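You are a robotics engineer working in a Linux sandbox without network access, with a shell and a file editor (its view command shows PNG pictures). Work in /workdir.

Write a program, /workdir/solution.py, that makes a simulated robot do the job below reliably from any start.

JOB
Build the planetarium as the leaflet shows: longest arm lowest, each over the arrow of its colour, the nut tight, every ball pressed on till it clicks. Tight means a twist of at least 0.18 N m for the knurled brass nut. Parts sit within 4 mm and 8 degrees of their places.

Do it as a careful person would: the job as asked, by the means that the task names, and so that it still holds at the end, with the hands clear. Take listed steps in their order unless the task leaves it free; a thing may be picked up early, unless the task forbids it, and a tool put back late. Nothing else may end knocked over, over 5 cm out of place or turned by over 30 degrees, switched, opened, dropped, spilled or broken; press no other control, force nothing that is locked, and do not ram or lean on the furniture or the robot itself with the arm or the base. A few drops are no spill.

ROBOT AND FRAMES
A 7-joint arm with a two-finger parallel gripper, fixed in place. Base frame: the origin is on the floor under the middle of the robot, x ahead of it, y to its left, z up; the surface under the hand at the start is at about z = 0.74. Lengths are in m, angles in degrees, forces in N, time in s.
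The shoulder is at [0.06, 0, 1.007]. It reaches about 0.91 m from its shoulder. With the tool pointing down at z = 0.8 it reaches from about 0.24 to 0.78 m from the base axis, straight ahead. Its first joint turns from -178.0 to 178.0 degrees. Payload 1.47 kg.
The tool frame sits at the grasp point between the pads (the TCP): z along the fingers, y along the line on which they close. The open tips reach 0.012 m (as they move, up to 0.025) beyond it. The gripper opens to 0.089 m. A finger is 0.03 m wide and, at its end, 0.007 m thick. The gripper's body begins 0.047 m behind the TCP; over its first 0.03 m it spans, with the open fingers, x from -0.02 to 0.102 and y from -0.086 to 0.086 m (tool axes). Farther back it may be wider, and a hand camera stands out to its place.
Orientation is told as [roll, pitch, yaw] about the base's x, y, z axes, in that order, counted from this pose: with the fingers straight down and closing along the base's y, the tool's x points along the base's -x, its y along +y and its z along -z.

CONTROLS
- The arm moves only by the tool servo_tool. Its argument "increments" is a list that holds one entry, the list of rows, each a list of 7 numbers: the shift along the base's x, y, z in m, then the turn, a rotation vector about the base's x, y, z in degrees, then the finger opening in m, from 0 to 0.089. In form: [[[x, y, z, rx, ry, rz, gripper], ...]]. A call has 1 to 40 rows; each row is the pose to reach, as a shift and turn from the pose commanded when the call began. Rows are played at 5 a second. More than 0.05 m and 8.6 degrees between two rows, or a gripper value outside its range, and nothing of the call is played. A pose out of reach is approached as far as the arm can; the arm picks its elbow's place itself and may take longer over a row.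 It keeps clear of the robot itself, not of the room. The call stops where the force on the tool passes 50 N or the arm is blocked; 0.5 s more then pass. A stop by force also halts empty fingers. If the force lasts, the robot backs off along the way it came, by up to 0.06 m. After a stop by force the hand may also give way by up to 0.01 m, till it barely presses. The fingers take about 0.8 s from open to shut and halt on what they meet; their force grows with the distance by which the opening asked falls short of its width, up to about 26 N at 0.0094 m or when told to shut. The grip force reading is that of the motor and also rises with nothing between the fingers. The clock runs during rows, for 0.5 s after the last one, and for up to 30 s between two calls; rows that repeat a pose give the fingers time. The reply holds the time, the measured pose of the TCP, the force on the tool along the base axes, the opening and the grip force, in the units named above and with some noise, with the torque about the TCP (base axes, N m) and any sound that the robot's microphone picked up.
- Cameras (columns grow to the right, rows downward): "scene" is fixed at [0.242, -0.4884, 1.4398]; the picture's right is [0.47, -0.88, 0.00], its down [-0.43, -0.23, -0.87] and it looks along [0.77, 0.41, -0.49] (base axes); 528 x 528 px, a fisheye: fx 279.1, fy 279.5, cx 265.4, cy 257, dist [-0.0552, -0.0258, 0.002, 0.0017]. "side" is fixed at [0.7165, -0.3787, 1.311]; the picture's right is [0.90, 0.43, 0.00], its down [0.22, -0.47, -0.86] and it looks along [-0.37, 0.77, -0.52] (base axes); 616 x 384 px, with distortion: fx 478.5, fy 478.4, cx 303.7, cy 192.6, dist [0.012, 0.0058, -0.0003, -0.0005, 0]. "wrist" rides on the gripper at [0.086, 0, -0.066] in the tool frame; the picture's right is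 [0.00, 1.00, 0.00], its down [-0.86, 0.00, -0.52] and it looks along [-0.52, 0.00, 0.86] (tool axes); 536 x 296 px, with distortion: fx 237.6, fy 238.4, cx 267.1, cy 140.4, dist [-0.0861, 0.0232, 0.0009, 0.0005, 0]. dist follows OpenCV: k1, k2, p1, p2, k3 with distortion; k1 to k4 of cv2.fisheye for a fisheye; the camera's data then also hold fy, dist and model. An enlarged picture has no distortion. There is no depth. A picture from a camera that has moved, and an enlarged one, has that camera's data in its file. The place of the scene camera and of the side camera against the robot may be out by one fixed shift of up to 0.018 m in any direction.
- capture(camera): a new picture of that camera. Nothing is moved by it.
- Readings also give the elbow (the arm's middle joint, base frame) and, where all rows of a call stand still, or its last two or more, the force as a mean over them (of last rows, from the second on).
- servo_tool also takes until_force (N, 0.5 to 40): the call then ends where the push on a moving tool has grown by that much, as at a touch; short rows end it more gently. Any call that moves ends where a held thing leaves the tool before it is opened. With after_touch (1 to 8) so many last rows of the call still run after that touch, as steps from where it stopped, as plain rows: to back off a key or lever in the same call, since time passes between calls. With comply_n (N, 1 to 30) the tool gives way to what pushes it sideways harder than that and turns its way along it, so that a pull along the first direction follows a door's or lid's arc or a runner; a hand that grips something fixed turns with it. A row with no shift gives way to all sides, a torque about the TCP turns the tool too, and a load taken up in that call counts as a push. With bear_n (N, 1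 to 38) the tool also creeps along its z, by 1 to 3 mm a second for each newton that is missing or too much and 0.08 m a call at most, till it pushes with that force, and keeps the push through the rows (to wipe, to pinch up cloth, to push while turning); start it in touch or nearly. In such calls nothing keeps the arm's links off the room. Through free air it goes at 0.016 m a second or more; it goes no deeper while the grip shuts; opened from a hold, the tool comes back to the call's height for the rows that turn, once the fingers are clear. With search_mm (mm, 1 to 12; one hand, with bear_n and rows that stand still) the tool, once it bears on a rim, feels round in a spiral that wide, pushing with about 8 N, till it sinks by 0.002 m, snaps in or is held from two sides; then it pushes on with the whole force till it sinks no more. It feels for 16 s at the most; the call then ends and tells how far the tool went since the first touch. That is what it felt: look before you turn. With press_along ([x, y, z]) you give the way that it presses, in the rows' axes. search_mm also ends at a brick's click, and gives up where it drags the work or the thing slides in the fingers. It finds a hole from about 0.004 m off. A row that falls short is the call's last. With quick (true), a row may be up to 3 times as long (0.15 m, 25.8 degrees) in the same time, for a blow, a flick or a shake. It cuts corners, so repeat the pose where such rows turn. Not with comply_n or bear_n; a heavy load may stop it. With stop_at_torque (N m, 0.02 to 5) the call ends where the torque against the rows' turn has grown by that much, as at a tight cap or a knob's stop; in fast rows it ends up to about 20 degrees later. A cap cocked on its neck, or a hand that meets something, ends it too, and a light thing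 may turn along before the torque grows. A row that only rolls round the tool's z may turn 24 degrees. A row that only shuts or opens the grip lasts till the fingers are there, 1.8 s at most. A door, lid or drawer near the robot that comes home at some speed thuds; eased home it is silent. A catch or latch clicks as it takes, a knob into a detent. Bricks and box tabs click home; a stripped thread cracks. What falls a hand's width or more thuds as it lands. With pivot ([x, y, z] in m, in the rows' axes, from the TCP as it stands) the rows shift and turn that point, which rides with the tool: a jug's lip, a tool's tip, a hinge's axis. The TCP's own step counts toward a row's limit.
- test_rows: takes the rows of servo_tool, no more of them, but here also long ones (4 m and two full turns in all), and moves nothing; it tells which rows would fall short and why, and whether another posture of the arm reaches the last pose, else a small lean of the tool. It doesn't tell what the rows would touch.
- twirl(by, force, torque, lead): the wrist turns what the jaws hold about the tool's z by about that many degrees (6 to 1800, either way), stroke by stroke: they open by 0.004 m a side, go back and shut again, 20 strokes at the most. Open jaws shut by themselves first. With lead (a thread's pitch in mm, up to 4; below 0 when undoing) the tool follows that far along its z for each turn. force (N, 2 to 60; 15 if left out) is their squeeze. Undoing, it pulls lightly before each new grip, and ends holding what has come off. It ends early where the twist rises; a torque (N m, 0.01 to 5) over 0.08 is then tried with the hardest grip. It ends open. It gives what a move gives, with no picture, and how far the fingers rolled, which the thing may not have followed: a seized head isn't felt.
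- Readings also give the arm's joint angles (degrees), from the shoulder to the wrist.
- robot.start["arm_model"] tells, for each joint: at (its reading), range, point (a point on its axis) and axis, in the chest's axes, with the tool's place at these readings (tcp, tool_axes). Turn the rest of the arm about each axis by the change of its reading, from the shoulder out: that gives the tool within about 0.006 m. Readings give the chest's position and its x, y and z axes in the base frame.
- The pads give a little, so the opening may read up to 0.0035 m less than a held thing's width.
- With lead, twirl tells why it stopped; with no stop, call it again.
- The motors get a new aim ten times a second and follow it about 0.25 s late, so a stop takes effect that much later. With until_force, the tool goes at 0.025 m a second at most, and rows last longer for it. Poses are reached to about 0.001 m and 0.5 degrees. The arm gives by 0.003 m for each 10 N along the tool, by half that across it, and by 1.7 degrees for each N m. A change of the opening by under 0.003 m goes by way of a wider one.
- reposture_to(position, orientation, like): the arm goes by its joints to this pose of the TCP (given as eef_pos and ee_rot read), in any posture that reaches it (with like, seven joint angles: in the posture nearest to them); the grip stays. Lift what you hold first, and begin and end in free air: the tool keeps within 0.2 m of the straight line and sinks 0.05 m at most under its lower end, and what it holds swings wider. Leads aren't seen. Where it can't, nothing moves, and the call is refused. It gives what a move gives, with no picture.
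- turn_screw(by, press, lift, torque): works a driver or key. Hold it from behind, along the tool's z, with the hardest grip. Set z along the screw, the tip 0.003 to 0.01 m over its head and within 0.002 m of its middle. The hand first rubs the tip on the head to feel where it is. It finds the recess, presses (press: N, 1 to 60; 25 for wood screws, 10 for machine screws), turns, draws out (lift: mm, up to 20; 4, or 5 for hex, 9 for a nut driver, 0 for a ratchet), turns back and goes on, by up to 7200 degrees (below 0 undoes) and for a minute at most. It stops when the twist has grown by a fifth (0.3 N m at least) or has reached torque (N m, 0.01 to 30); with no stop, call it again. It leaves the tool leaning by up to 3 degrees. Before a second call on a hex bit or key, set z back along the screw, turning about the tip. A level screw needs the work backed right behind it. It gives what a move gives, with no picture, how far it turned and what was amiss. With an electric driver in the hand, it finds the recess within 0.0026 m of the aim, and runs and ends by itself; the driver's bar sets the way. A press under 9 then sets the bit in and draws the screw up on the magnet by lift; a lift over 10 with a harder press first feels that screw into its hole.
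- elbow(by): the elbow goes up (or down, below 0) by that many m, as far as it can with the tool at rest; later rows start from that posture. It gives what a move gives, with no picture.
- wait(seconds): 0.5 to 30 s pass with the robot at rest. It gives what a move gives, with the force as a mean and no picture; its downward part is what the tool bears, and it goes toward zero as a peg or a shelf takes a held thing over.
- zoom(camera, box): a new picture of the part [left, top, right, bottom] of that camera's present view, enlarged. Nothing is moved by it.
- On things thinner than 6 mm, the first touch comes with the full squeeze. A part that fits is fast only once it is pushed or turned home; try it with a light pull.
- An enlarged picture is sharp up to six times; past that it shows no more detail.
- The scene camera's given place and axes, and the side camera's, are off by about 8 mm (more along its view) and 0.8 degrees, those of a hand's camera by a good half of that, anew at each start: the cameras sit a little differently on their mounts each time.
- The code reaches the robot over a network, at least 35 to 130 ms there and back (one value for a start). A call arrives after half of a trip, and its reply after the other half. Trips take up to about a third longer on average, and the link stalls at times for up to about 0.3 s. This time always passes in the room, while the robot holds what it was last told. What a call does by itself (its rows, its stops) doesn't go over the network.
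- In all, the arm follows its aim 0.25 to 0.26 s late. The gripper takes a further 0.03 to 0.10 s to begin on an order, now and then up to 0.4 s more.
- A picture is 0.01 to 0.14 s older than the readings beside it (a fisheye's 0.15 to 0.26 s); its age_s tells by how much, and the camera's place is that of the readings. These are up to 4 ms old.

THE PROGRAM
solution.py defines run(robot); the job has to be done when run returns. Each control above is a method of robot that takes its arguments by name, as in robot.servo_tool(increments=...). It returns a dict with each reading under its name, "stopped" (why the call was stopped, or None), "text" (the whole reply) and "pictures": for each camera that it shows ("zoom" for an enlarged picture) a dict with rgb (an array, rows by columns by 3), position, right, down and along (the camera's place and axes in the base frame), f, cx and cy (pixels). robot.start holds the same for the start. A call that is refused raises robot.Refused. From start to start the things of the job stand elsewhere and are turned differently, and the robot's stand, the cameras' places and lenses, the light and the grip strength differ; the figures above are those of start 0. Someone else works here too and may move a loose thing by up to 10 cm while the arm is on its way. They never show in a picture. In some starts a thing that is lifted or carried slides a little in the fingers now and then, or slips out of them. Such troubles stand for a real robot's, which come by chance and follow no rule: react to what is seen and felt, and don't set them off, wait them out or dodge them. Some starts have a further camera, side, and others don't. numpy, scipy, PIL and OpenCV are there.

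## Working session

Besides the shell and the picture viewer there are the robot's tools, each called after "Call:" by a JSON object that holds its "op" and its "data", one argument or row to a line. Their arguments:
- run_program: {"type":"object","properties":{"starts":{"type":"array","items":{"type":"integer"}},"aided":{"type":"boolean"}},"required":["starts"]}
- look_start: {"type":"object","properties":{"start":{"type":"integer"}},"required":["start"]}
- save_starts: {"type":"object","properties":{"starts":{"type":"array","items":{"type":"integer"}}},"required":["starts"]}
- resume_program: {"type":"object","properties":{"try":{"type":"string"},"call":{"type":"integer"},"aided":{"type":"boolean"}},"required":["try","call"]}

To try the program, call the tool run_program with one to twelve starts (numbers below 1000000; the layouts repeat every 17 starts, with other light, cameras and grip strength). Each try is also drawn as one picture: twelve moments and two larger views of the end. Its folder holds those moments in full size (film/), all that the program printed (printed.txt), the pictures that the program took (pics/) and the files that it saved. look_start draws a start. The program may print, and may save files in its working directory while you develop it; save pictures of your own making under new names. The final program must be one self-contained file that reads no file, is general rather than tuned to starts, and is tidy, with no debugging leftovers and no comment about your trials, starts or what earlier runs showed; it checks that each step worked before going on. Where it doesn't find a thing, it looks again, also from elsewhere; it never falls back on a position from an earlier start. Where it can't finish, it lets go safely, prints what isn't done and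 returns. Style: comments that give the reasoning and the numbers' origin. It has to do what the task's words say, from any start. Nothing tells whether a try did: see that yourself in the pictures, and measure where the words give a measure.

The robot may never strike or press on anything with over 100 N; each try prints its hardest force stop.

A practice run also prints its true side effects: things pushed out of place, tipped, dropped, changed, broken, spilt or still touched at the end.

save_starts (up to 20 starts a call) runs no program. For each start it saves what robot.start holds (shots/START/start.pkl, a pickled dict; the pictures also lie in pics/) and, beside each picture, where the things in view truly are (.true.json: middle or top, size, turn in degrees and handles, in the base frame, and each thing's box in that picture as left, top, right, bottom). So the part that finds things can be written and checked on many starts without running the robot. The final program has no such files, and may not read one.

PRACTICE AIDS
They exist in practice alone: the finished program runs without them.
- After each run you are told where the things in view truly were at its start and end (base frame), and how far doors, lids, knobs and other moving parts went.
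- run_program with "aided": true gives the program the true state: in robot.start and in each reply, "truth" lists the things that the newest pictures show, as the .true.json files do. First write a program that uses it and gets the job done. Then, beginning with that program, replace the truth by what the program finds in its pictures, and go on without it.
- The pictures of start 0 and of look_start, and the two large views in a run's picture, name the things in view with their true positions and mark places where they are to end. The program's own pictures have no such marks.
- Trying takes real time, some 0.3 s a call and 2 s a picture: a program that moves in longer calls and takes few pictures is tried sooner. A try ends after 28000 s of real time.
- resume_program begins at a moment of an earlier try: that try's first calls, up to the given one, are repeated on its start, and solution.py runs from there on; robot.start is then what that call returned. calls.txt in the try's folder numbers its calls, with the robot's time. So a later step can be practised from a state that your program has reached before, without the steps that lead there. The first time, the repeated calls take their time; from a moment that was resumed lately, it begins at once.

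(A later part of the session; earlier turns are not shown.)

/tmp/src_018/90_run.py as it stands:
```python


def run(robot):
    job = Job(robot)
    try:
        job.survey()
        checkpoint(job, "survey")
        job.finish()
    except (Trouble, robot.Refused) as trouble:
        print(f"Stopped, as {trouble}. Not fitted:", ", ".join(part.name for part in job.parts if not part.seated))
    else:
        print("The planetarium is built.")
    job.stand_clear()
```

```bash
cd /workdir; cat src/55_look.py
```

```text
class Lookout(Scene):
    """Close looks at single things."""

    def others(self, part):
        return [thing for thing in self.room.things.values()
                if thing is not part and (thing.pose is not None or thing.grip is not None)]

    def loose(self):
        return [part for part in self.parts if not part.seated and part.grip is None]

    def neighbours(self, part, spheres):
        """The other loose parts with their distances from the spheres, the nearest first."""
        gaps = {other: (norm(spheres[:, None, :3] - other.spheres()[:, :3]) - spheres[:, 3:] - other.spheres()[:, 3]).min()
                for other in self.loose() if other is not part and other.pose is not None}
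        return sorted(gaps.items(), key=lambda item: item[1])

    def picture(self, part, margin=8):
        """An enlarged picture of a part, wherever it is."""
        T = part.pose if part.grip is None else self.hand.pose @ part.grip
        standing = isinstance(part, Arm) and part.grip is None and tilt_of(T) < 20
        points = part.beads[part.beads[:, 2] < 20] if standing else part.beads
        if part.grip is not None and isinstance(part, Arm):
            points = points[norm(apply(part.grip, points[:, :3])) < 60]
        return self.camera.frame(apply(T, points[:, :3]), margin + points[:, 3].max())

    def hidden(self, tools, targets, size, skip):
        """For each tool pose, how much of a target of that size is hidden: 0 if none, 1 at its middle."""
        spheres = self.room.spheres(skip)
        spheres = spheres[spheres[:, 2] + spheres[:, 3] > min(targets[0][2] + 5, 1000)]
        free = []
        for T, target in zip(tools, targets):
            sight = apply(T, self.camera.mount[:3, 3]) - target
            along = np.clip((spheres[:, :3] - target) @ sight / (sight @ sight), 0.1, 1)
            free.append((norm(spheres[:, :3] - target - along[:, None] * sight) - spheres[:, 3]).min())
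        return np.maximum(0, 1 - np.array(free) / size)

    def vantage(self, target, size, views, skip=()):
        """Go to the best of the views (cost, distance, yaw, lean, up) of a thing of that size.
        The more of it is hidden, the worse the view. The yaw taken, or None."""
        hand, room = self.hand, self.room
        poses = np.array([self.camera.viewpoint(target, *view[1:]) for view in views])
        joints, ok = hand.chain.solve(poses)
        costs = np.array([view[0] for view in views]) + hand.chain.strain(joints) / 2
        costs += np.abs(joints - hand.joints).max(1) / 100
        costs += 5 * self.hidden(poses, [target] * len(poses), size, skip)
        tries = 0
        for i in np.argsort(costs):
            if ok[i] and room.clearance(poses[i], OPEN, load=room.load)[0] >= 25 and room.arm_clearance(joints[i])[0] >= 15:
                if room.travel(poses[i], OPEN):
                    return views[i][2]
                tries += 1
                if tries == 4:
                    break
        return None

    def look_down_on(self, place, size, skip=(), distance=330):
        """From 330 mm, a picture holds all that lies within a shove (100 mm) of the place."""
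        views = [(abs(lean - 12) / 20 + extra / 60, distance + extra, yaw, lean, up) for yaw in np.arange(0, 360, 20)
                 for lean, up in ((12, 10), (24, 6), (-4, 10), (-20, 10)) for extra in (0, 60)]
        if self.vantage(place, size, views, skip) is None:
            return None
        return self.camera.frame(place + circle(125), 0)

    def look_aslant(self, part, distance=210):
        """Go to a close view of a part, from another side than the present one."""
        now = bearing(-self.hand.pose[:3, 0])
        views = [(max(0, 100 - abs(wrap(yaw - now))) / 15 + extra / 80 + abs(lean + 8) / 30, distance + extra, yaw, lean, 0)
                 for yaw in np.arange(0, 360, 20) for lean in (-8, 10, -22) for extra in (0, 70, 140)]
        self.vantage(part.spheres()[:, :3].mean(0), part.top[0], views, [part.name, "post"])

    def confirm(self, part, views, reach=0., least=0.5):
        """Refine the pose of a loose part that is within reach of it; False if its edges are not there."""
        T = snap(part, part.pose, views[-1], reach) if reach else part.pose
        sigma = 3, 3, 2 if isinstance(part, (Ball, Ring)) else 0.7, 0.2, 0.2, 2 * isinstance(part, Arm) + 0.01
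        T, share = fit(part, T, views, sigma, 2.5, self.others(part))
        log("confirm", part.name, share, T[:3, 3], T[:3, 3] - part.pose[:3, 3], rotvec(T[:3, :3] @ part.pose[:3, :3].T))
        if share > least:
            part.pose, part.merit = T, 1.
        return share > least

    def stands(self, part, views):
        """Whether the part stands upright near its place. Sheen can blot out a third of its edges,
        but a toppled part may fit that well from one side, so a poor fit gets a second view."""
        if self.confirm(part, views, 6, 0.65):
            return True
        if not self.confirm(part, views, 6):
            return False
        self.look_aslant(part, 260)
        views.append(self.picture(part, 14))
        return self.confirm(part, views, least=0.55)

    def review(self, view):
        """Check the loose parts that should show in a view. Seek in it those that don't, and the doubtful ones."""
        if view.inside(view.pixels(self.chart.pose[:3, 3])):
            self.measure_chart(view)
        gone = [part for part in self.loose() if part.pose is None or part.merit < 0.45 or (
            view.inside(view.pixels(part.pose[:3, 3]), 20)
            and fit(part, part.pose, [view], (3, 3, 2, 0.2, 0.2, 2), 3, self.others(part))[1] < 0.35)]
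        log("review", [part.name for part in gone])
        if gone:
            self.locate(gone, self.merge([view]), (0.45,))

    def rummage(self, part, views):
        """(merit, pose) for the ways in which a part may lie in the views, in any attitude, the best first."""
        others, found = self.others(part), []
        part.oriented = False
        guesses = Tint(part, views, [thing for thing in others if thing.merit > 0.4], self.room).guesses(
            24 if isinstance(part, Nut) else 10)
        for score, T in guesses:
            if score > max(0.05, 0.7 * guesses[0][0]) and not (norm(part.ruled_out[:, :3] - T[:3, 3]) < 5).any():
                seen = [view for view in views if view.inside(view.pixels(apply(T, part.beads[:, :3]))).mean() > 0.5]
                T, share = fit(part, T, seen[-3:], (2, 2, 2, 4, 4, 4), 2.5, others)
                log("   guess", part.name, T[:3, 3], tilt_of(T), "score", score, "share", share)
                # An arm's outline, seen from several sides, is proof enough where its tint is dull.
                found.append((share * max(score / 0.35, 0.75 * (isinstance(part, Arm) and 1 < len(seen) == len(views))), T))
        return sorted(found, key=lambda entry: -entry[0])

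    def untangle(self, part, view):
        """Find a part that may lie anyhow in a view, and measure it from two more sides. The views, or None."""
        views = [view]
        while True:
            merit, T = (self.rummage(part, views) + [(0, None)])[0]
            log("untangle", part.name, len(views), merit)
            if merit < 0.2 + 0.07 * len(views):
                return None
            # A ball's stub is sought later, and a nut that is nearly upright is quite so.
            level = isinstance(part, Ball) or isinstance(part, Nut) and tilt_of(T) < 10
            part.pose = pose(place=T[:3, 3]) if level else T
            if len(views) == 3:
                part.merit = 1.
                return views
            self.look_aslant(part, 260)
            views.append(self.camera.frame(part.spheres()[:, :3], 25 + part.top[0] / 2))

    def inspect(self, part):
        """Close views of a part that is at or near its supposed place, or None."""
        last, ball = part.spheres()[:, :3].mean(0), isinstance(part, Ball)
        view = self.look_down_on(last, part.top[0], [part.name])
        if view is None:
            return None
        self.review(view)
        # A part that has fallen is first taken to lie anyhow, any other to stand upright.
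        upright, middle, fallen = part.pose, part.spheres()[:, :3].mean(0), part.tumbled and not ball
        for anyhow in (fallen, not fallen):
            if anyhow:
                views = self.untangle(part, view)
            else:
                part.pose = upright
                if fallen or norm(middle - last) > 40:
                    self.look_down_on(middle, part.top[0], [part.name])
                views = [self.picture(part, 14)]
            if views and (self.orient(part, views) if ball else anyhow or self.stands(part, views)):
                return views
        return None

    def seek(self, part, views, least):
        """Give a lost part its likeliest place in the views of a sweep, and leads."""
        self.locate([part], self.merge(views), (least,))
        if part.pose is None or part.merit < 0.6:
            for merit, T in self.rummage(part, views)[:1]:
                if merit > least + 0.1:
                    part.leads = [part.pose] * (part.pose is not None) + list(part.leads)
                    part.pose, part.merit, part.tumbled = T, 0., True

    def find(self, part):
        """Close views of a loose part, wherever it has got to. If it is not where it was,
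        it is sought near by, then at its leads, then all over the table from two heights."""
        sweeps = [(None, {})] * (part.pose is not None) + [(self.whole_table(), {})] + [
            (self.whole_table() + 7, dict(out=out, height=330)) for out in (400, 680)]
        while True:
            if part.pose is not None:
                last = part.pose[:3, 3]
                views = self.inspect(part)
                if views:
                    part.ruled_out, part.tumbled = Part.ruled_out, False
                    for other, gap in self.neighbours(part, part.spheres()):
                        if gap < -5 and other.merit < 1:        # it was mistaken for this one
                            other.pose = None
                    return views
                part.ruled_out = np.vstack([part.ruled_out, with_radius(part.pose[:3, 3], 5)])
                part.pose = None
            if part.leads and len(sweeps) < 4:
                part.pose, part.merit = part.leads.pop(0), 0.
            elif sweeps:
                azimuths, where = sweeps.pop(0)
                views = self.sweep(self.azimuth(last) + np.array([-14, 0, 14]) if azimuths is None else azimuths, **where)
                if views:
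                    self.seek(part, views, 0.4 if azimuths is None else 0.2)
            else:
                part.ruled_out = Part.ruled_out
                raise Impasse("it was not found")

    def stub(self, ball, views, ways, doubt=0.):
        """The likeliest of the ways for the stub to point, and the evidence for it, less its doubt."""
        T = ball.pose if ball.grip is None else views[0].tool @ ball.grip
        evidence = sum(stub_evidence(ball, view, apply(inverse(view.eye), T[:3, 3]), ways @ view.eye[:3, :3],
                                     self.others(ball)) for view in views) - doubt
        return ways[evidence.argmax()], evidence.max()

    def orient(self, ball, views):
        """Find a ball's centre and its stub, from slanting views that are added to views.
        A ball on its stub stands higher than one that has tipped over, whose stub shows
        from some side; a faint sign of it is followed up from there. False if there is no such ball."""
        for ball.oriented in (True, False):
            if self.confirm(ball, views, 8):
                break
        else:
            return False
        ball.oriented, yaws, guess = False, [], None
        while not ball.oriented and len(yaws) < 6:
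            sides = np.arange(0, 360, 15)
            dull = sum(np.maximum(0, (110 if guess is None else 50) - np.abs(wrap(sides - yaw))) for yaw in yaws) / 15
            dull += 0 * sides if guess is None else np.abs(wrap(sides - bearing(-guess))) / 30
            options = [(cost + extra / 80 + abs(lean + 14) / 40, 190 + extra, yaw, lean, up) for yaw, cost in zip(sides, dull)
                       for lean, up in ((-14, -10), (-30, 6), (-4, -10)) for extra in (0, 70, 150)]
            yaws.append(self.vantage(ball.pose[:3, 3], ball.top[0] + 5, options, [ball.name]))
            if yaws[-1] is None:
                break
            views.append(self.picture(ball, 6))
            ball.pose, share = fit(ball, ball.pose, views, (3, 3, 3, 0.01, 0.01, 0.01), 3, self.others(ball))
            if share < 0.3:
                return False
            way, evidence = self.stub(ball, views, directions(np.degrees(0.6 / ball.depth)))
            centre = ball.pose[:3, 3]
            spare = centre[2] - self.room.ground(centre) - ball.depth
            log("orient", ball.name, share, "spare", spare, "tilt", angle_between(way, -Z), bearing(way), "evidence", evidence)
            if spare > -1.3 and (evidence < 14 or angle_between(way, -Z) < 15):
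                way, ball.oriented = -Z, True
            elif len(yaws) > 1:
                agreed = guess is not None and angle_between(way, guess) < 10
                ball.oriented = evidence > (16 - 2 * len(yaws) if agreed else 14)
            ball.pose, guess = pose(swing(-Z, way), centre), way if evidence > 5 else None
        if not ball.oriented:
            raise Trouble("it was not seen which way its stub points")
        return True

    def chart_picture(self):
        return self.camera.frame(apply(self.chart.pose, circle(80, CHART)), 5)

    def measure_chart(self, view=None):
        """Measure the base from where the hand is; False if it is not seen at or near its place."""
        chart, view = self.chart, view or self.chart_picture()
        for reach in (0, 14):
            T = snap(chart, chart.pose, view, reach) if reach else chart.pose
            T, share = fit(chart, T, [view], (4, 4, 0.1, 0.01, 0.01, 3), 4, self.others(chart))
            log("chart", share, T[:3, 3], T[:3, 3] - chart.pose[:3, 3], rotvec(T[:3, :3] @ chart.pose[:3, :3].T))
            if share > 0.7:
                self.move_model(T)
                return True
        return False

    def watch_model(self):
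        """Measure the base from above, and seek it if someone has moved it."""
        for attempt in range(3):
            if attempt:
                self.find_chart(attempt - 1)
            model = [name for name, thing in self.room.things.items() if thing.seated or thing is self.post]
            self.look_down_on(apply(self.chart.pose, CHART * Z), 60, model, 360)
            if self.measure_chart():
                return
        raise Trouble("the base could not be measured")

    def measure_model(self, part):
        """Measure where the seat for a part is now; False if it is not seen. The base slides
        easily, and the square hole's play lets an arm point up to 2 degrees off its arrow."""
        wide = self.chart_picture()
        seen = self.measure_chart(wide)
        if isinstance(part, Ball):
            carrier = self.carrier(part)
            # The close view tells where the pin is across the line of sight; the beam tells how far off it is.
            close = self.camera.frame(apply(carrier.pose, carrier.pins[part.colour] - 8 * Z), 20)
            sigma = (0.3, 0.3, 0.5, 0.3, 0.3, np.degrees(1.3 / carrier.length) if isinstance(carrier, Arm) else 0.01)
            T, share = fit(carrier, carrier.pose, [wide, close], sigma, 5, self.others(carrier), carrier.pose[:3, :3])
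            log("arm", carrier.name, share, (inverse(carrier.pose) @ T)[:3, 3], rotvec(carrier.pose[:3, :3].T @ T[:3, :3]), "pin", apply(T, carrier.pins[part.colour]) - apply(carrier.pose, carrier.pins[part.colour]))
            if share > 0.6:
                carrier.pose, seen = T, True
        return seen

    def carrier(self, ball):
        return self.nut if ball.colour == "sun" else self.arms["green" if ball.colour == "moon" else ball.colour]

    def measure_grip(self, part):
        """Measure how the part sits in the fingers; False if it is not seen there. One picture
        tells little of the distance, so this relies on the part sliding only downward."""
        view, grip = self.picture(part), part.grip
        down = -view.tool[2, :3]
        axes = np.column_stack([unit(np.cross(Y, down)), Y, down])
        sigma = (0.2, 0.5, 2, 0.5, 0.7, 1.5 * isinstance(part, Arm) + 0.01)
        best = 0
        # An arm may have turned as it slid. A ball may have pivoted, so it is also tried without its stub.
        for turn, part.oriented, slid in product(either_way(5, 10) if isinstance(part, Arm) else [0],
                                                 (True, False)[:1 + isinstance(part, Ball)], (0, 4, -3, 8)):
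            if best < (0.6 if turn else 0.85):
                G, share = fit_in_hand(part, nudged(grip, np.array([0, 0, slid, 0, 0, turn]), axes), view, sigma, 3, axes)
                if share > best + (0.15 if part.oriented else 0.25):
                    part.grip, best = G, share
        if isinstance(part, Ball):
            before = -(view.tool @ part.grip)[:3, 2]
            ways = directions(np.degrees(0.25 / part.depth), before, 30)
            way, evidence = self.stub(part, [view], ways, angle_between(ways, before) / 2)
            log("stub in hand", angle_between(way, before), evidence)
            if evidence > 6:
                part.grip[:3, :3] = swing(-part.grip[:3, 2], way @ view.tool[:3, :3]) @ part.grip[:3, :3]
            part.oriented = True
        G = part.grip
        log("grip", part.name, best, G[:3, 3], (G[:3, 3] - grip[:3, 3]) @ axes, rotvec(G[:3, :3] @ grip[:3, :3].T), self.hand.gap)
        # A hub in the fingers' shade shows few edges.
        seen = best > (0.37 if isinstance(part, Arm) else 0.45)
        self.hold(part, G if seen else grip)
        return seen

    def hold(self, part, grip):
        part.pose, part.grip = None, grip
        self.room.load = moved(grip, part.beads)

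    def unhold(self, part):
        part.pose, part.grip = self.hand.pose @ part.grip, None
        self.room.load = None
```

```bash
cd /workdir; cat src/70_job.py src/90_run.py
```

```text
# ------------------------------------------------------------------ taking and setting down

class Handler(Planner):

    def go(self, goal, opening=None, rest=2):
        if not self.room.travel(goal, opening, rest):
            raise Trouble("the hand did not get there")

    def lower(self, goal, force, step=5, **options):
        """Down until the goal is reached or the push has grown by force. How many mm are missing."""
        self.hand.line(goal, step, until_force=force, rest=2, **options)
        log("  lower", self.hand.pose[:3, 3] - goal[:3, 3], self.hand.force)
        return self.hand.pose[2, 3] - goal[2, 3]

    def back_off(self, height, opening=None, back=0):
        """Open the fingers, if asked, then go straight up and back along them."""
        hand = self.hand
        if opening is not None:
            hand.grip(opening)
        top = shifted(hand.aim, height * Z)
        return hand.play(paced(hand.aim, top, 16) + paced(top, shifted(top, -back * top[:3, 2]), 16))

    def holding(self):
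        """The pads give by up to 3.5 mm; empty fingers close by 10 mm or more."""
        return -6 < self.hand.gap - self.width < 2.5

    def take(self, part, grasp, views):
        hand = self.hand
        before = part.pose
        self.go(shifted(grasp.tool, grasp.rise * Z), grasp.opening)
        part.tumbled = True         # should this fail, it is measured anew from all sides
        close = self.picture(part)
        if not (self.confirm(part, [close], 4) and self.confirm(part, views + [close])):
            raise Trouble("it is no longer there")
        tool = part.pose @ inverse(before) @ grasp.tool if isinstance(part, Arm) else shifted(grasp.tool, (part.pose - before)[:3, 3])
        tool[:3, :3] = swing(tool[:3, 2], grasp.tool[:3, 2]) @ tool[:3, :3]
        over = shifted(tool, min(grasp.rise, 22) * Z)
        hand.line(over, 12, rest=2)
        hand.settle(over, 0.8)
        if self.lower(tool, 5) > 3:
            # Whatever it was, the next grip keeps off it.
            tips = corners(-9, 9, -hand.gap / 2 - 4, hand.gap / 2 + 4, *[finger_reach(hand.gap) + 3] * 2)
            self.bumps.enter(with_radius(apply(hand.pose, tips), 7))
            hand.line(over, 12)
            raise Trouble("the fingers met something on the way down")
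        hand.settle(tool, 0.5, 3)
        log("  at grasp", hand.pose[:3, 3] - tool[:3, 3], hand.force)
        hand.grip(max(grasp.width - 12, 0))
        log("  shut", hand.gap, hand.force)
        self.width = grasp.width
        if not self.holding():
            self.back_off(grasp.rise, grasp.opening)
            raise Trouble("the fingers did not close on it")
        grip = inverse(hand.pose) @ part.pose
        # The fingers have drawn it to their middle.
        grip[1, 3] = (inverse(tool) @ part.pose)[1, 3]
        self.hold(part, grip)
        self.bumps.clear()
        # No part weighs more than 1 N. One that pulls back is fast on something, which must stay down.
        low, top = hand.aim, shifted(hand.aim, grasp.rise * Z)
        if not hand.play(paced(low, shifted(low, 6 * Z), 2) + paced(shifted(low, 6 * Z), top, 6), until_force=5):
            if self.holding() and hand.pose[2, 3] < top[2, 3] - 3:
                self.lower(low, 8, step=2)
                self.unhold(part)
                self.back_off(grasp.rise, grasp.opening)
        if part.grip is None or not self.holding():
            raise Trouble("it did not come up")

    def set_down(self, part):
        hand = self.hand
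        self.measure_grip(part)
        T, opening = self.parking(part, self.width)
        if T is None:
            raise Trouble("there is no place to set it down")
        tool = T @ inverse(part.grip)
        self.go(shifted(tool, 30 * Z))
        hand.line(shifted(tool, 5 * Z), 12)
        self.lower(shifted(tool, -3 * Z), 2.5, step=1)
        self.unhold(part)
        part.tumbled = tilt_of(T) > 1
        self.back_off(42, opening)

    def held(self):
        return next((part for part in self.parts if part.grip is not None), None)

    def recover(self, trouble, subject):
        """Report a trouble. If the fingers have lost their part, it will be sought where it has fallen."""
        print(f"{subject.name}: {trouble}")
        log("TROUBLE", subject.name, trouble)
        self.hand.wait(1)
        part = self.held()
        if part and not self.holding():
            self.unhold(part)
            place = part.pose[:3, 3]
            if norm((place - self.seat(part)[:3, 3])[:2]) < 4:      # it may have dropped into its place
                self.back_off(30, self.width + 8)
                if not isinstance(part, (Ball, Nut)) and self.check(part):
                    return
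            part.tumbled = True
            part.pose, part.merit = self.lying(part, place, bearing(part.pose[:3, 0])), 0.

    def move_aside(self, part):
        """Put a part in a freer place; False if it can't be gripped."""
        views = self.find(part)
        grasp = self.any_grip(part, self.picks(part))
        if grasp is not None:
            self.take(part, grasp, views)
            self.set_down(part)
        return grasp is not None

    def make_room(self, part, T):
        """Forget what the fingers have met, or else move the nearest neighbour that the part has in that pose."""
        if len(self.bumps.beads):
            return self.bumps.clear()
        return any(self.move_aside(other) for other, gap in self.neighbours(part, moved(T, part.beads)) if gap < 75)

    def fetch(self, part):
        """Take the part in a grip that can seat it, by way of other grips if need be."""
        for regrips in range(5):
            views = self.find(part)
            picks = self.picks(part)
            # An arm that has toppled is stood up first, as it is measured best when it lies flat.
            cost, grasp = self.plan(part, [] if isinstance(part, Arm) and tilt_of(part.pose) > 8 else picks)
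            direct = grasp is not None and cost < picks[0].cost + (12 if isinstance(part, Arm) else 8) + 3 * regrips
            # If it has been set down upright in a free place and still no grip serves, its seat is blocked.
            if regrips and grasp is None and tilt_of(part.pose) < 8 and self.make_room(part, self.seat(part)):
                continue
            if not direct:
                grasp = self.any_grip(part, picks)
            if grasp is None:
                self.make_room(part, part.pose)
                raise Trouble("there is no room for the fingers round it")
            log("plan", part.name, direct, cost, grasp.cost, grasp.width, grasp.opening, grasp.rise, (inverse(grasp.tool) @ part.pose)[:3, 3], "lean", np.degrees(np.arcsin(grasp.tool[2, 0])))
            self.take(part, grasp, views)
            if direct:
                return
            self.set_down(part)
        raise Impasse("no grip was found that could seat it")


# ------------------------------------------------------------------ the job

class Job(Handler):

    def survey(self):
        for attempt in range(4):
            self.find_chart(attempt)
            if self.calibrate():
                self.map_table()
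                return self.watch_model()
        raise Trouble("the camera could not be measured on the star chart")

    def present(self, part):
        """Bring the held part just over its seat, measuring both on the way.
        Returns the tool pose that seats it, and the opening that will let it go."""
        hand, rise = self.hand, self.rise(part) + 4
        for _ in range(3):
            cost, seat, opening = self.placings(part, part.grip, self.width)
            if not np.isfinite(cost):
                self.set_down(part)
                raise Trouble("it can't be seated in this grip")
            planned, before = seat @ inverse(part.grip), self.seat(part)
            hover = approach(planned, rise, 24)[-1]
            self.go(hover, rest=3)
            if not self.measure_grip(part):
                raise Trouble("it is not seen in the hand")
            if not self.measure_model(part):
                self.watch_model()
                # If it is where it was, it was only hidden from here.
                if apart(self.seat(part), before)[0] > 2:
                    continue
                self.go(hover, rest=3)
            now = self.seat(part)
            tool = (now if isinstance(part, Arm) else pose(seat[:3, :3], now[:3, 3])) @ inverse(part.grip)
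            distance, angle = apart(tool, planned)
            # The way down was checked for the planned pose only.
            if distance < 7 and angle < (3 if isinstance(part, Nut) else 8):
                hand.line(shifted(tool, rise * Z), 8, rest=2)
                hand.settle(shifted(tool, rise * Z), 0.35)
                log("  over seat", hand.pose[:3, 3] - tool[:3, 3], apart(hand.pose, tool)[1])
                return tool, opening
        raise Trouble("it does not keep still in the hand")

    def withdraw(self, part, tool):
        """Lift a part that did not go home off its post or pin again, yielding sideways."""
        top = shifted(self.hand.aim, (tool[2, 3] + self.rise(part) + 6 - self.hand.aim[2, 3]) * Z)
        self.hand.line(top, 5, comply_n=2, until_force=12)

    def leave(self, part, opening):
        """Let go of a part on its seat, draw back and see that it stayed there."""
        self.unhold(part)
        self.back_off(self.rise(part) + 4, opening, 24)
        if not self.check(part):
            raise Trouble("it did not stay in its place")

    def check(self, part):
        """Whether the part is seen in its place: well within the 4 mm and 8 degrees allowed."""
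        self.measure_chart()
        seat = self.seat(part)
        part.pose, part.oriented = seat, True
        for attempt in range(3):
            if attempt:
                self.look_aslant(part)
            sigma = (0.4, 0.4, 2, 1, 1, 2) if isinstance(part, Arm) else (1, 1, 2, 3, 3, 0.01)
            T, share = fit(part, seat, [self.picture(part)], sigma, 2.5, self.others(part), seat[:3, :3])
            distance, angle = apart(T, seat)
            log("check", part.name, share, (inverse(seat) @ T)[:3, 3], rotvec(seat[:3, :3].T @ T[:3, :3]))
            if share > (0.35 if attempt else 0.5) and distance < 3 and angle < 6:
                # An arm may sag in its play till the nut levels it, so only its turn is kept.
                turn = bearing((inverse(seat) @ T)[:3, 0]) * isinstance(part, Arm)
                part.pose, part.seated = seat @ pose(rot(turn * Z)), True
                return True
        return False

    def rub(self, part, radius, twist):
        """Circle a part that has caught on a rim, in a widening spiral and with a push of only
        3 N, which doesn't drag the base along, until it sinks where the hole is."""
        hand = self.hand
        T = hand.aim @ part.grip
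        for steps in np.arange(1, 37).reshape(4, 9):
            sunk = (T - hand.aim @ part.grip)[2, 3]
            if sunk > 2.5:
                break
            places = T[:3, 3] + radius * (steps[:, None] / 36) ** 0.6 * heading(50. * steps) - sunk * Z
            turns = rot(twist * (np.sin(1.9 * steps) * np.minimum(1, steps / 12))[:, None] * Z) @ T[:3, :3]
            hand.play([pose(R, place) @ inverse(part.grip) for R, place in zip(turns, places)],
                      rest=0, bear_n=3, press_along=[0, 0, -1])
            log("  rubbed", (self.hand.pose @ part.grip - T)[:3, 3], self.hand.force)

    def thread(self, arm):
        """The hole has 0.2 mm of play a side, so the hand lets the post guide it. An arm caught on
        the post's shoulder is 8 mm or more too high; one that is nearer has slid in the fingers."""
        hand = self.hand
        tool, opening = self.present(arm)
        for attempt in range(3):
            if attempt:
                self.rub(arm, 1.5, 2.5)
                hand.line(pose(tool[:3, :3], hand.aim[:3, 3]))
            missing = self.lower(shifted(hand.aim, (tool[2, 3] - 4 - hand.aim[2, 3]) * Z), 6, comply_n=1.5) - 4
            if not self.holding():
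                raise Trouble("it slipped out of the fingers")
            if missing < 6:
                return self.leave(arm, opening)
        self.withdraw(arm, tool)
        if self.width < 20:     # held by its beam, it has pivoted, and a slanting hub jams
            self.set_down(arm)
        raise Trouble("it stuck on the post")

    def screw(self, nut):
        """Set the nut on the stud and turn it till the twist is half as much again as is asked for.
        The stud stands 8.5 mm over the arms and takes some six turns; a call makes up to three."""
        hand = self.hand
        tool, _ = self.present(nut)
        if not 5 < self.lower(shifted(tool, 4 * Z), 3, step=1.5) + 4 < 10.5:
            self.withdraw(nut, tool)
            raise Trouble("it did not meet the stud")
        hold = (hand.pose - hand.pose @ nut.grip)[2, 3]
        self.unhold(nut)
        for _ in range(8):
            hand.twirl(by=1080, lead=1.25, torque=0.27)
            tight, turn = "torque" in hand.stopped, swing(hand.pose[:3, 2], -Z) @ hand.pose[:3, :3]
            height = self.gauge(nut, hand.pose[2, 3] - hold - 0.5)
            if tight and height < 1.5:
                self.back_off(40)
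                nut.pose, nut.seated = self.seat(nut), True
                return
            tool = pose(turn, nut.pose[:3, 3] + hold * Z)
            if apart(hand.pose, tool)[0] > 15:
                self.go(shifted(tool, 40 * Z), 44)
            hand.line(tool, 5)
            if tight:       # it binds before it is down: ease it
                hand.twirl(by=-150, lead=-1.25)
        self.back_off(40, 44)
        raise Trouble("it did not screw down")

    def gauge(self, nut, guess):
        """How far over its seat the nut stands on the stud, as seen from here or else from other sides."""
        for attempt in range(3):
            if attempt == 1:
                self.back_off(40, 44)
            if attempt:
                self.look_aslant(nut)
            self.measure_chart()
            seat = self.seat(nut)
            T = shifted(seat, np.clip(guess - seat[2, 3], 0, 9) * Z)
            nut.pose, share = fit(nut, T, [self.picture(nut, 20)], (0.3, 0.3, 3, 0.1, 0.1, 0.01), 3, self.others(nut))
            log("twirled", self.hand.gap, "guess", guess - seat[2, 3], "nut", nut.pose[2, 3] - seat[2, 3], share)
            if share > 0.5:
                return nut.pose[2, 3] - seat[2, 3]
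        raise Trouble("it is not seen on the stud")

    def press(self, ball):
        """A ball snaps on at some 3 N. Rows of 1 mm keep the push from overshooting much.
        One that stops over half the pin's length (6 mm) short has missed the hole."""
        hand = self.hand
        tool, opening = self.present(ball)
        hand.heard = ""
        missing = self.lower(shifted(tool, -7 * Z), 8, step=1) - 7
        if not hand.heard_snap() and missing > 3 and self.holding():
            self.rub(ball, 2, 0)
        if not hand.heard_snap() and hand.pose[2, 3] - tool[2, 3] < 3:
            self.lower(shifted(hand.aim, -9 * Z), 14, step=1, comply_n=1)
        if not hand.heard_snap():
            self.withdraw(ball, tool)
            raise Trouble("it did not click")
        self.leave(ball, opening)

    def lay(self, ring):
        """The planet's round top centres the ring, which has 0.5 mm of play a side.
        The push is so light that a graze may end it, so it is made twice if need be."""
        tool, opening = self.present(ring)
        if all(self.lower(shifted(tool, -1.5 * Z), 3, step=2, comply_n=1) > 1.5 + 5 for _ in range(2)):
            self.withdraw(ring, tool)
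            raise Trouble("it did not go over the planet")
        self.leave(ring, opening)

    def fit_on(self, part):
        """Fetch and seat a part. After any trouble, go on from what the fingers and the camera tell."""
        action = {Arm: self.thread, Nut: self.screw, Ball: self.press, Ring: self.lay}[type(part)]
        impasses = 0
        for attempt in range(12):
            try:
                if self.held() and (self.held() is not part or attempt % 3 == 0):
                    self.set_down(self.held())
                if part.grip is None:
                    self.fetch(part)
                    checkpoint(self, "held " + part.name)
                action(part)
                checkpoint(self, part.name)
                return
            except (Trouble, self.hand.robot.Refused) as trouble:
                self.recover(trouble, part)
                checkpoint(self, "trouble " + part.name)
                if part.seated:
                    return
                impasses += isinstance(trouble, Impasse)
                if impasses == 2:
                    break
        raise Trouble(f"the {part.name} could not be fitted")

    def empty_hand(self):
        for _ in range(3):
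            part = self.held()
            try:
                if part:
                    self.set_down(part)
            except (Trouble, self.hand.robot.Refused) as trouble:
                self.recover(trouble, part)

    def clear_site(self):
        """Parts that the growing model would fence in are moved aside while there is room."""
        for part in self.parts[1:]:
            if not self.held() and part.pose is not None and self.fenced_in(part):
                try:
                    self.move_aside(part)
                except (Trouble, self.hand.robot.Refused) as trouble:
                    self.recover(trouble, part)
                    self.empty_hand()

    def finish(self):
        for part in self.parts:
            if not part.seated:
                self.fit_on(part)

    def stand_clear(self):
        """Put down whatever is held, and take the hand up and away from the model."""
        self.empty_hand()
        self.room.travel(self.overhead(self.azimuth(self.hand.pose[:3, 3]), height=430))


def run(robot):
    job = Job(robot)
    try:
        job.survey()
        checkpoint(job, "survey")
        job.clear_site()
        checkpoint(job, "cleared")
        job.finish()
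    except (Trouble, robot.Refused) as trouble:
        print(f"Stopped, as {trouble}. Not fitted:", ", ".join(part.name for part in job.parts if not part.seated))
    else:
        print("The planetarium is built.")
    job.stand_clear()
```

```bash
cd /workdir; cat src/00_head.py src/10_geometry.py src/15_parts.py
```

```text
"""Builds the planetarium in the order of its leaflet.

Everything is found with the hand camera. Its mounting error is first measured on the
star chart's arrows. A sweep over the table then gives a map of the parts and of what is
in the way. Each part is looked at again just before it is gripped, measured in the hand,
and brought down on its place with a limit on the force.
"""
from itertools import islice, product

import cv2
import numpy as np
from scipy import ndimage
from scipy.spatial import ConvexHull
from scipy.spatial.transform import Rotation

X, Y, Z = np.eye(3)


class Trouble(Exception):
    """A step did not work out; the message says which."""


class Impasse(Trouble):
    """All the ways round a trouble have been tried."""


# ------------------------------------------------------------------ geometry
# Lengths are in mm and angles in degrees; poses are 4 x 4 matrices.

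def rot(vector):
    return Rotation.from_rotvec(np.radians(vector)).as_matrix()


def rotvec(matrix):
    return np.degrees(Rotation.from_matrix(matrix).as_rotvec())


def pose(turn=np.eye(3), place=(0, 0, 0)):
    T = np.eye(4)
    T[:3, :3], T[:3, 3] = turn, place
    return T


def inverse(T):
    return pose(T[:3, :3].T, -T[:3, :3].T @ T[:3, 3])


def apply(T, points):
    return np.asarray(points, float) @ T[:3, :3].T + T[:3, 3]


def shifted(T, by):
    return pose(T[:3, :3], T[:3, 3] + by)


def norm(v):
    return np.linalg.norm(v, axis=-1)


def unit(v):
    return v / np.maximum(norm(v), 1e-12)[..., None]


def either_way(*amounts):
    return [0] + [sign * amount for amount in amounts for sign in (1, -1)]


def wrap(angle):
    return (angle + 180) % 360 - 180


def bearing(v):
    return np.degrees(np.arctan2(v[..., 1], v[..., 0]))


def heading(angle):
    a = np.radians(angle)
    return np.stack([np.cos(a), np.sin(a), np.zeros_like(a)], -1)


def angle_between(a, b):
    return np.degrees(np.arccos(np.clip((unit(a) * unit(b)).sum(-1), -1, 1)))


def tilt_of(T):
    return angle_between(T[:3, 2], Z)


def swing(a, b):
    """The shortest turn that takes direction a to direction b."""
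    axis = np.cross(a, b)
    if norm(axis) < 1e-9:
        axis = np.cross(a, X if abs(unit(a)[0]) < 0.9 else Y)
    return rot(unit(axis) * angle_between(a, b))


def apart(A, B):
    """Distance and angle between two poses."""
    return norm(A[:3, 3] - B[:3, 3]), norm(rotvec(B[:3, :3] @ A[:3, :3].T))


def between(A, B, share):
    turn = rot(share * rotvec(B[:3, :3] @ A[:3, :3].T)) @ A[:3, :3]
    return pose(turn, A[:3, 3] + share * (B[:3, 3] - A[:3, 3]))


def pointing_down(yaw, lean=0):
    """Tool axes with the camera on the side opposite to yaw. A positive lean swings
    the hand away from its camera's side, so that the camera looks more steeply down."""
    return rot(yaw * Z) @ rot(lean * Y) @ np.diag([-1., 1., -1.])


def circle(radius, z=0., x=0., y=0., n=48):
    return radius * heading(np.arange(n) * 360 / n) + (x, y, z)


def cylinder(radius, low, high, x=0., y=0.):
    return np.vstack([circle(radius, low, x, y), circle(radius, high, x, y)])


def corners(x0, x1, y0, y1, z0, z1):
    return np.array([[x, y, z] for x in (x0, x1) for y in (y0, y1) for z in (z0, z1)], float)


def beads(a, b, radius, spacing=None):
    """A rod as a row of spheres (x, y, z, radius), for clearance sums."""
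    a, b = np.asarray(a, float), np.asarray(b, float)
    n = int(np.ceil(norm(b - a) / (spacing or radius))) + 1
    return with_radius(np.linspace(a, b, n), radius)


def with_radius(points, radius):
    points = np.atleast_2d(points)
    return np.column_stack([points, np.full(len(points), radius)])


def moved(T, spheres):
    return np.column_stack([apply(T, spheres[:, :3]), spheres[:, 3]])



# ------------------------------------------------------------------ the kit
# Sizes were measured in enlarged pictures. A part has solids (convex point sets, whose
# outlines show in a picture), marks (polygons on its faces) and beads (for clearance).

ARMS = ("blue", "teal", "yellow", "orange", "red", "green", "white", "brown")   # longest first
ARROWS = ("green", "blue", "orange", "white", "teal", "red", "brown", "yellow")  # anticlockwise
RADIUS = {"sun": 24, "red": 9, "green": 11, "white": 10.5, "brown": 8, "moon": 6.5,     # in the leaflet's order
          "blue": 12.5, "teal": 13, "yellow": 16, "orange": 19}
CHART, COLLAR, POST_TOP = 18, 34, 138.5     # heights over the table
HUB = 12                                    # height of an arm's hub, and of the nut's rim
RISER = 7                                   # thickness of the rod that carries a pin
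TRAY_FLOOR, TRAY_RIM = 6, 8.5

# A hue is the red and the blue share of a colour, in per cent; shadows hardly change it.
# These were measured with the white balance that gives the arrows the hues listed here.
ARROW_HUE = {"green": (28.1, 23), "blue": (24.2, 47.9), "orange": (55.1, 13.6), "white": (38.6, 26.9),
             "teal": (21.9, 35.3), "red": (60.9, 16.9), "brown": (48.6, 19.3), "yellow": (48.9, 12.6)}
# Two hues span a range: the flat arms pale in sheen and glare, and the balls are patterned.
ARM_HUE = {"blue": ((23, 49.5), (28, 43)), "teal": ((22, 36.5), (26, 34.2)), "yellow": ((47, 15.7), (50, 11.4)),
           "orange": ((51.5, 17.3), (57, 12)), "red": ((58, 18.5), (67, 13)), "green": ((26, 22.4), (29, 23.2)),
           "white": ((36.5, 29.3), (39.3, 26.4)), "brown": ((47, 21.1), (51, 17))}
BALL_HUE = {"sun": ((56, 10), (61, 5)), "orange": ((45, 21), (57.5, 11)), "yellow": ((50.3, 12), (52, 10)),
            "teal": ((25.5, 34), (20, 37)), "blue": ((26.5, 43), (24.4, 46.5)), "green": ((23, 36), (27, 21)),
            "white": ((39.3, 26.5), (41, 24.5)), "red": ((61, 16.5), (67.5, 12.2)),
            "brown": ((48.8, 19.2), (52, 16)), "moon": ((37.8, 28.7), (36.5, 30.2))}
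WOOD, SLATE, PAPER = (43.8, 22.5), (36.9, 31.1), (38.2, 27.8)


class Part:
    """top is the radius and height of the circle by which a part is known from above."""
    pose = None         # on the table or on the model
    grip = None         # in the tool frame, while it is held
    seated = False
    oriented = False    # whether it has been seen which way a ball's stub points
    tumbled = False     # whether it may have fallen or been knocked, and so lie in any attitude
    ups = (Z,)          # roughly which of its directions may point up when it lies on level ground
    graze = 1.2         # how far the fingertips keep off the ground when they take it
    slant = 5           # so many degrees of tilt at setting down weigh as one unit of a plan's cost
    length, hole = 0, 0             # of an arm's beam; the radius of the opening through it
    merit, leads = 1., ()           # how surely it was seen, and where else it may be
    ruled_out = np.empty((0, 4))    # spheres in which a close look did not find it
    pale = False        # whether only its lightness tells it from a shadow or the tray
    shapes, marks = (), ()
    placed = None, None             # the last pose for which the beads were placed, and the result
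    roughness = 0.7     # how far its edges may lie off those of the model, in a good fit

    def solids(self, eye):
        return self.shapes

    def cover(self, eye):
        """What of it hides other things."""
        return self.solids(eye)

    def spheres(self):
        if self.placed[0] is not self.pose:
            self.placed = self.pose, moved(self.pose, self.beads)
        return self.placed[1]

    def height(self, turn):
        """Of its origin, when it touches level ground in that attitude."""
        return -(np.vstack(self.shapes) @ turn[2]).min()

    def skin(self):
        """Points spread evenly and in no order over its surface, and the normals there."""
        hulls, random = [ConvexHull(solid) for solid in self.shapes], np.random.default_rng(0)
        faces = np.vstack([hull.points[hull.simplices] for hull in hulls])
        areas = norm(np.cross(faces[:, 1] - faces[:, 0], faces[:, 2] - faces[:, 0]))
        chosen = random.choice(len(faces), 500, p=areas / areas.sum())
        points = (random.dirichlet((1, 1, 1), 500)[..., None] * faces[chosen]).sum(1)
        normals = np.vstack([hull.equations[:, :3] for hull in hulls])[chosen]
        outer = np.all([((points + normals / 2) @ hull.equations[:, :3].T + hull.equations[:, 3]).max(1) > 0 for hull in hulls], 0)
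        outer &= norm(points[:, :2]) >= self.hole
        return points[outer], normals[outer]

    def attitudes(self):
        """The turns in which it rests: near each of the ups, the one with its middle lowest."""
        body = np.vstack(self.shapes) - self.beads[:, :3].mean(0)
        cones = [directions(1.5, up, 27) for up in self.ups[1:]]
        return [np.eye(3)] + [swing(cone[(body @ cone.T).min(0).argmax()], Z) for cone in cones]

    def holds(self):
        """Where it can be pinched: cost, point, closing direction, width, and how far past the point the tips go."""
        radius, height = self.top
        return [(6 * abs(way @ self.pose[2, :3]), 0.6 * height * Z, way, 2 * radius, 6) for way in self.diameters()]

    def diameters(self):
        """Directions across a round part's axis, in its own frame, starting from the level one."""
        up = self.pose[2, :3]
        turns = range(0, 180, 15) if norm(up[:2]) < 0.17 else (0, 8, -8, 20, -20)
        return [rot(turn * Z) @ unit(np.cross(Z, up) + 1e-6 * X) for turn in turns]


class Chart(Part):
    """The base: origin on the table under the post, x towards the green arrow."""
    name = "star chart"
    arrow = np.array([[56.96, -14.27, CHART], [83.26, 0, CHART], [56.96, 14.27, CHART]])
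    beads = with_radius(np.vstack([circle(r, 4, n=r // 2) for r in (22, 37, 52, 67, 80)]), 12)

    def __init__(self):
        self.marks = [self.arrow @ rot(45 * k * Z).T for k in range(8)]

    def cover(self, eye):
        """The arrows and the wooden rim. A part may lie on the rest, and shows well there."""
        rim = corners(85, 90, -9, 9, 0, CHART)
        return self.marks + [rim @ rot(yaw * Z).T for yaw in np.arange(32) * 11.25]


class Post(Part):
    name = "post"
    shapes = (cylinder(22, CHART, 26), cylinder(14, CHART, COLLAR),
              corners(-5, 5, -5, 5, COLLAR, 126.4), cylinder(4, 126, POST_TOP))
    beads = np.vstack([beads((0, 0, COLLAR), (0, 0, 123), 7, 4), beads((0, 0, 128), (0, 0, POST_TOP - 3), 4),
                       with_radius(circle(13, 24, n=10), 10)])

    def __init__(self, chart):
        self.chart = chart

    @property
    def pose(self):
        return self.chart.pose


class Arm(Part):
    """Origin in the middle of the hub's underside, x along the beam."""
    ups, hole = (Z, Y, -Y, -Z), 6.5

    def __init__(self, colour):
        self.name, self.colour, self.level = colour + " arm", colour, ARMS.index(colour)
        self.length, self.hue, self.top = 146 - 15 * self.level, ARM_HUE[colour], (14, HUB)
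        self.arrow, self.pale = 45 * ARROWS.index(colour), colour == "white"
        # The risers bring all planets' pins to one height. A pin is given by its foot.
        self.pins = {colour: np.array([self.length, 0, 100. - HUB * self.level])}
        # The beam comes in pieces, so that one which passes behind the camera can be left out.
        self.shapes = [cylinder(14, 0, HUB)]
        self.shapes += [corners(x, min(x + 62, self.length + 5), -5, 5, 1, 7) for x in range(10, self.length, 55)]
        self.beads = [with_radius(circle(8, 6, n=10), 6.5)]
        self.beads += [beads((14, y, 4), (self.length + 3, y, 4), 3.5, 5) for y in (-2, 2)]
        if colour == "green":
            self.pins["moon"] = np.array([self.length, 29, 44.])
            self.shapes.append(corners(self.length - 5, self.length + 5, 0, 34, 1, 7))
            self.beads.append(beads((self.length, 0, 4), (self.length, 30, 4), 5.3, 4))
        for x, y, z in self.pins.values():
            self.shapes += [cylinder(RISER / 2, 7, z, x, y),
                            np.vstack([cylinder(1.75, z, z + 4.8, x, y), circle(0.8, z + 6, x, y)])]
            self.beads.append(beads((x, y, 7), (x, y, z + 3), 3.8))
        self.beads = np.vstack(self.beads)
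        # The square hole is cut so that the arm points along its arrow.
        self.marks = [circle(5.2 * 2 ** 0.5, HUB, n=4) @ rot((45 - self.arrow) * Z).T]

    def holds(self):
        """The hub is best: it gives the deepest hold, and a push from the post goes straight through it.
        The others are for an arm that lies far out, among other things or overturned."""
        length = self.length
        holds = [(abs(turn) / 60, 8 * Z, heading(90 + turn), 28, 6.8) for turn in (0, 20, -20, 40, -40)]
        holds += [(1, (r, 0, 6), Y, 10, 5) for r in (47, 31, 70, 96, 125) if r < length - 4]
        holds += [(2, (x, y, min(z - 1, 24)), heading(turn), RISER, 6) for x, y, z in self.pins.values()
                  for turn in range(0, 180, 30)]
        if tilt_of(self.pose) < 30:
            return holds
        holds += [(1, (0, 0, 6), Z, HUB, 10)] + [(1, (r, 0, 4), Z, 6, 8) for r in (47, 70, 96) if r < length - 20]
        holds += [(1, (length, 24, 4), X, 10, 6)] * ("moon" in self.pins)
        level = self.diameters()[0]
        level = level * np.sign(level[0]) if abs(level[0]) > 0.9 else X
        holds += [(1.5, (x, y, min(z - 1, 24)), level, RISER, 6) for x, y, z in self.pins.values()]
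        holds += [(0, (length + 5, 0, 4) - (length + 19) / 2 * level, level, length + 19, 8)] * (length < 60)      # end to end
        # Only if the fingers close along the beam can a lean of the hand roll it upright.
        return [(cost + 8 * abs(way[1]), point, way, *rest) for cost, point, way, *rest in holds]


class Nut(Part):
    """Origin in the middle of its underside."""
    name, hue, top, roughness = "nut", ((51.3, 12), (55, 7.6)), (15, HUB), 1.6     # it is fluted
    pins, ups = {"sun": np.array([0, 0, 19.5])}, (Z, X, X - Z)
    shapes = (cylinder(14.7, 0, HUB), cylinder(6, HUB, 19.5), cylinder(1.75, 19.5, 24.5))
    beads = np.vstack([with_radius(circle(8.5, 6, n=10), 7), with_radius((0, 0, 18), 7)])


class Ring(Part):
    """Origin in the middle of its underside."""
    name, hue, top, hole, pale = "ring", (43, 22.5), (28, 4), 16.5, True
    shapes = (cylinder(28, 0, 4),)
    marks = (circle(16.5, 4),)
    beads = with_radius(circle(24, 2, n=30), 4.5)
    graze = 0           # lying flat, it leaves the pads little to hold


class Ball(Part):
    """Origin at the centre; the stub with the hole points along -z, once that has been seen."""
    slant = 12

    def __init__(self, colour):
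        self.colour, self.radius, self.hue = colour, RADIUS[colour], BALL_HUE[colour]
        self.top, self.pale = (self.radius, 0), colour in ("white", "moon", "orange")
        self.name = colour if colour in ("sun", "moon") else colour + " planet"
        self.depth = np.sqrt(self.radius ** 2 - 25) + 4     # from the centre to the stub's end
        self.shapes = [cylinder(5, -self.depth, 4 - self.depth)]
        self.beads = np.array([[0, 0, 0, self.radius], [0, 0, 4 - self.depth, 5]])
        # Circles round the stub's axis: radius, how far out, and whether their face looks out or back.
        self.rims = [(5, self.depth, 1), (2.2, self.depth, 1)]
        self.girth = self.radius, 0                         # the widest place, and how far below the centre
        if colour == "yellow":                              # has a flange for the ring
            self.rims += [(18.5, 4.3, 1), (18.5, 2, -1)]
            self.girth = 18.5, 3.1
            self.shapes.append(cylinder(18.5, -4.3, -2))
            self.top = (17.5, 0)
            self.beads = np.vstack([self.beads, with_radius(circle(15.5, -3.1, n=16), 3)])

    def solids(self, eye):
        share = (self.radius / norm(eye)) ** 2
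        limb = circle(self.radius * np.sqrt(1 - share), n=72) @ swing(Z, eye).T + share * eye
        return [limb] + self.shapes if self.oriented else [limb]

    def skin(self):
        normals = np.random.default_rng(0).permutation(directions(14))
        return self.radius * normals, normals

    def height(self, turn):
        return max(self.radius, super().height(turn))

    def holds(self):
        """Best is to close across the stub's axis, so that leaning the hand can right the ball.
        The other holds serve only to bring it out of a tight spot."""
        radius, below = self.girth
        up = self.pose[2, :3]
        ways = [heading(yaw) for yaw in range(0, 180, 15)] if norm(up[:2]) < 0.17 else [
            rot(turn * up) @ unit(np.cross(Z, up)) for turn in either_way(8, 20, 35, 50, 70) + [90]]
        return [(6 * abs(way[2]), -below * Z, way, 2 * radius, min(0.5 * self.radius + 3, 10)) for way in ways
                if abs(way[2]) < 0.73]


class Tray(Part):
    """A shallow tray; origin on the table under its middle, x along its longer side."""

    def __init__(self, name, width, pegs):
        self.name, self.half = name, np.array([145, width / 2])
        x, y = self.half
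        self.marks = [np.array([[-x, -y, 8], [x, -y, 8], [x, y, 8], [-x, y, 8]])]
        self.beads = np.reshape([[(x, y, 8, 6.5), (x, y, 17, 2.5)] for x, y in pegs], (-1, 4))


class Leaflet(Part):
    """Origin in the middle of its lower edge; it leans back along y."""
    name = "leaflet"
    slope = np.array([0, np.cos(np.radians(62)), np.sin(np.radians(62))])
    marks = (np.array([-205 * X, 205 * X, 205 * X + 300 * slope, -205 * X + 300 * slope]),)
    beads = with_radius(np.arange(-210, 211, 15)[:, None] * X + 12 * np.cross(slope, X), 15)
    beads = (beads + np.outer(np.arange(10, 311, 15), [*slope, 0])[:, None]).reshape(-1, 4)

    def cover(self, eye):
        """In tiles, since a solid hides all that is farther than its nearest corner."""
        tile = np.array([0 * X, 66 * X, 66 * X + 50 * self.slope, 50 * self.slope])
        return [tile + x * X + up * self.slope for x in range(-231, 231, 66) for up in range(0, 300, 50)]


class Heap(Part):
    """Something of unknown shape, to be kept clear of."""
    pose = np.eye(4)

    def __init__(self, merit):
        self.merit = merit
        self.clear()

    def clear(self):
        self.beads = np.empty((0, 4))

    def enter(self, spheres):
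        self.beads = np.vstack([self.beads, spheres])

    def spheres(self):
        return self.beads
```

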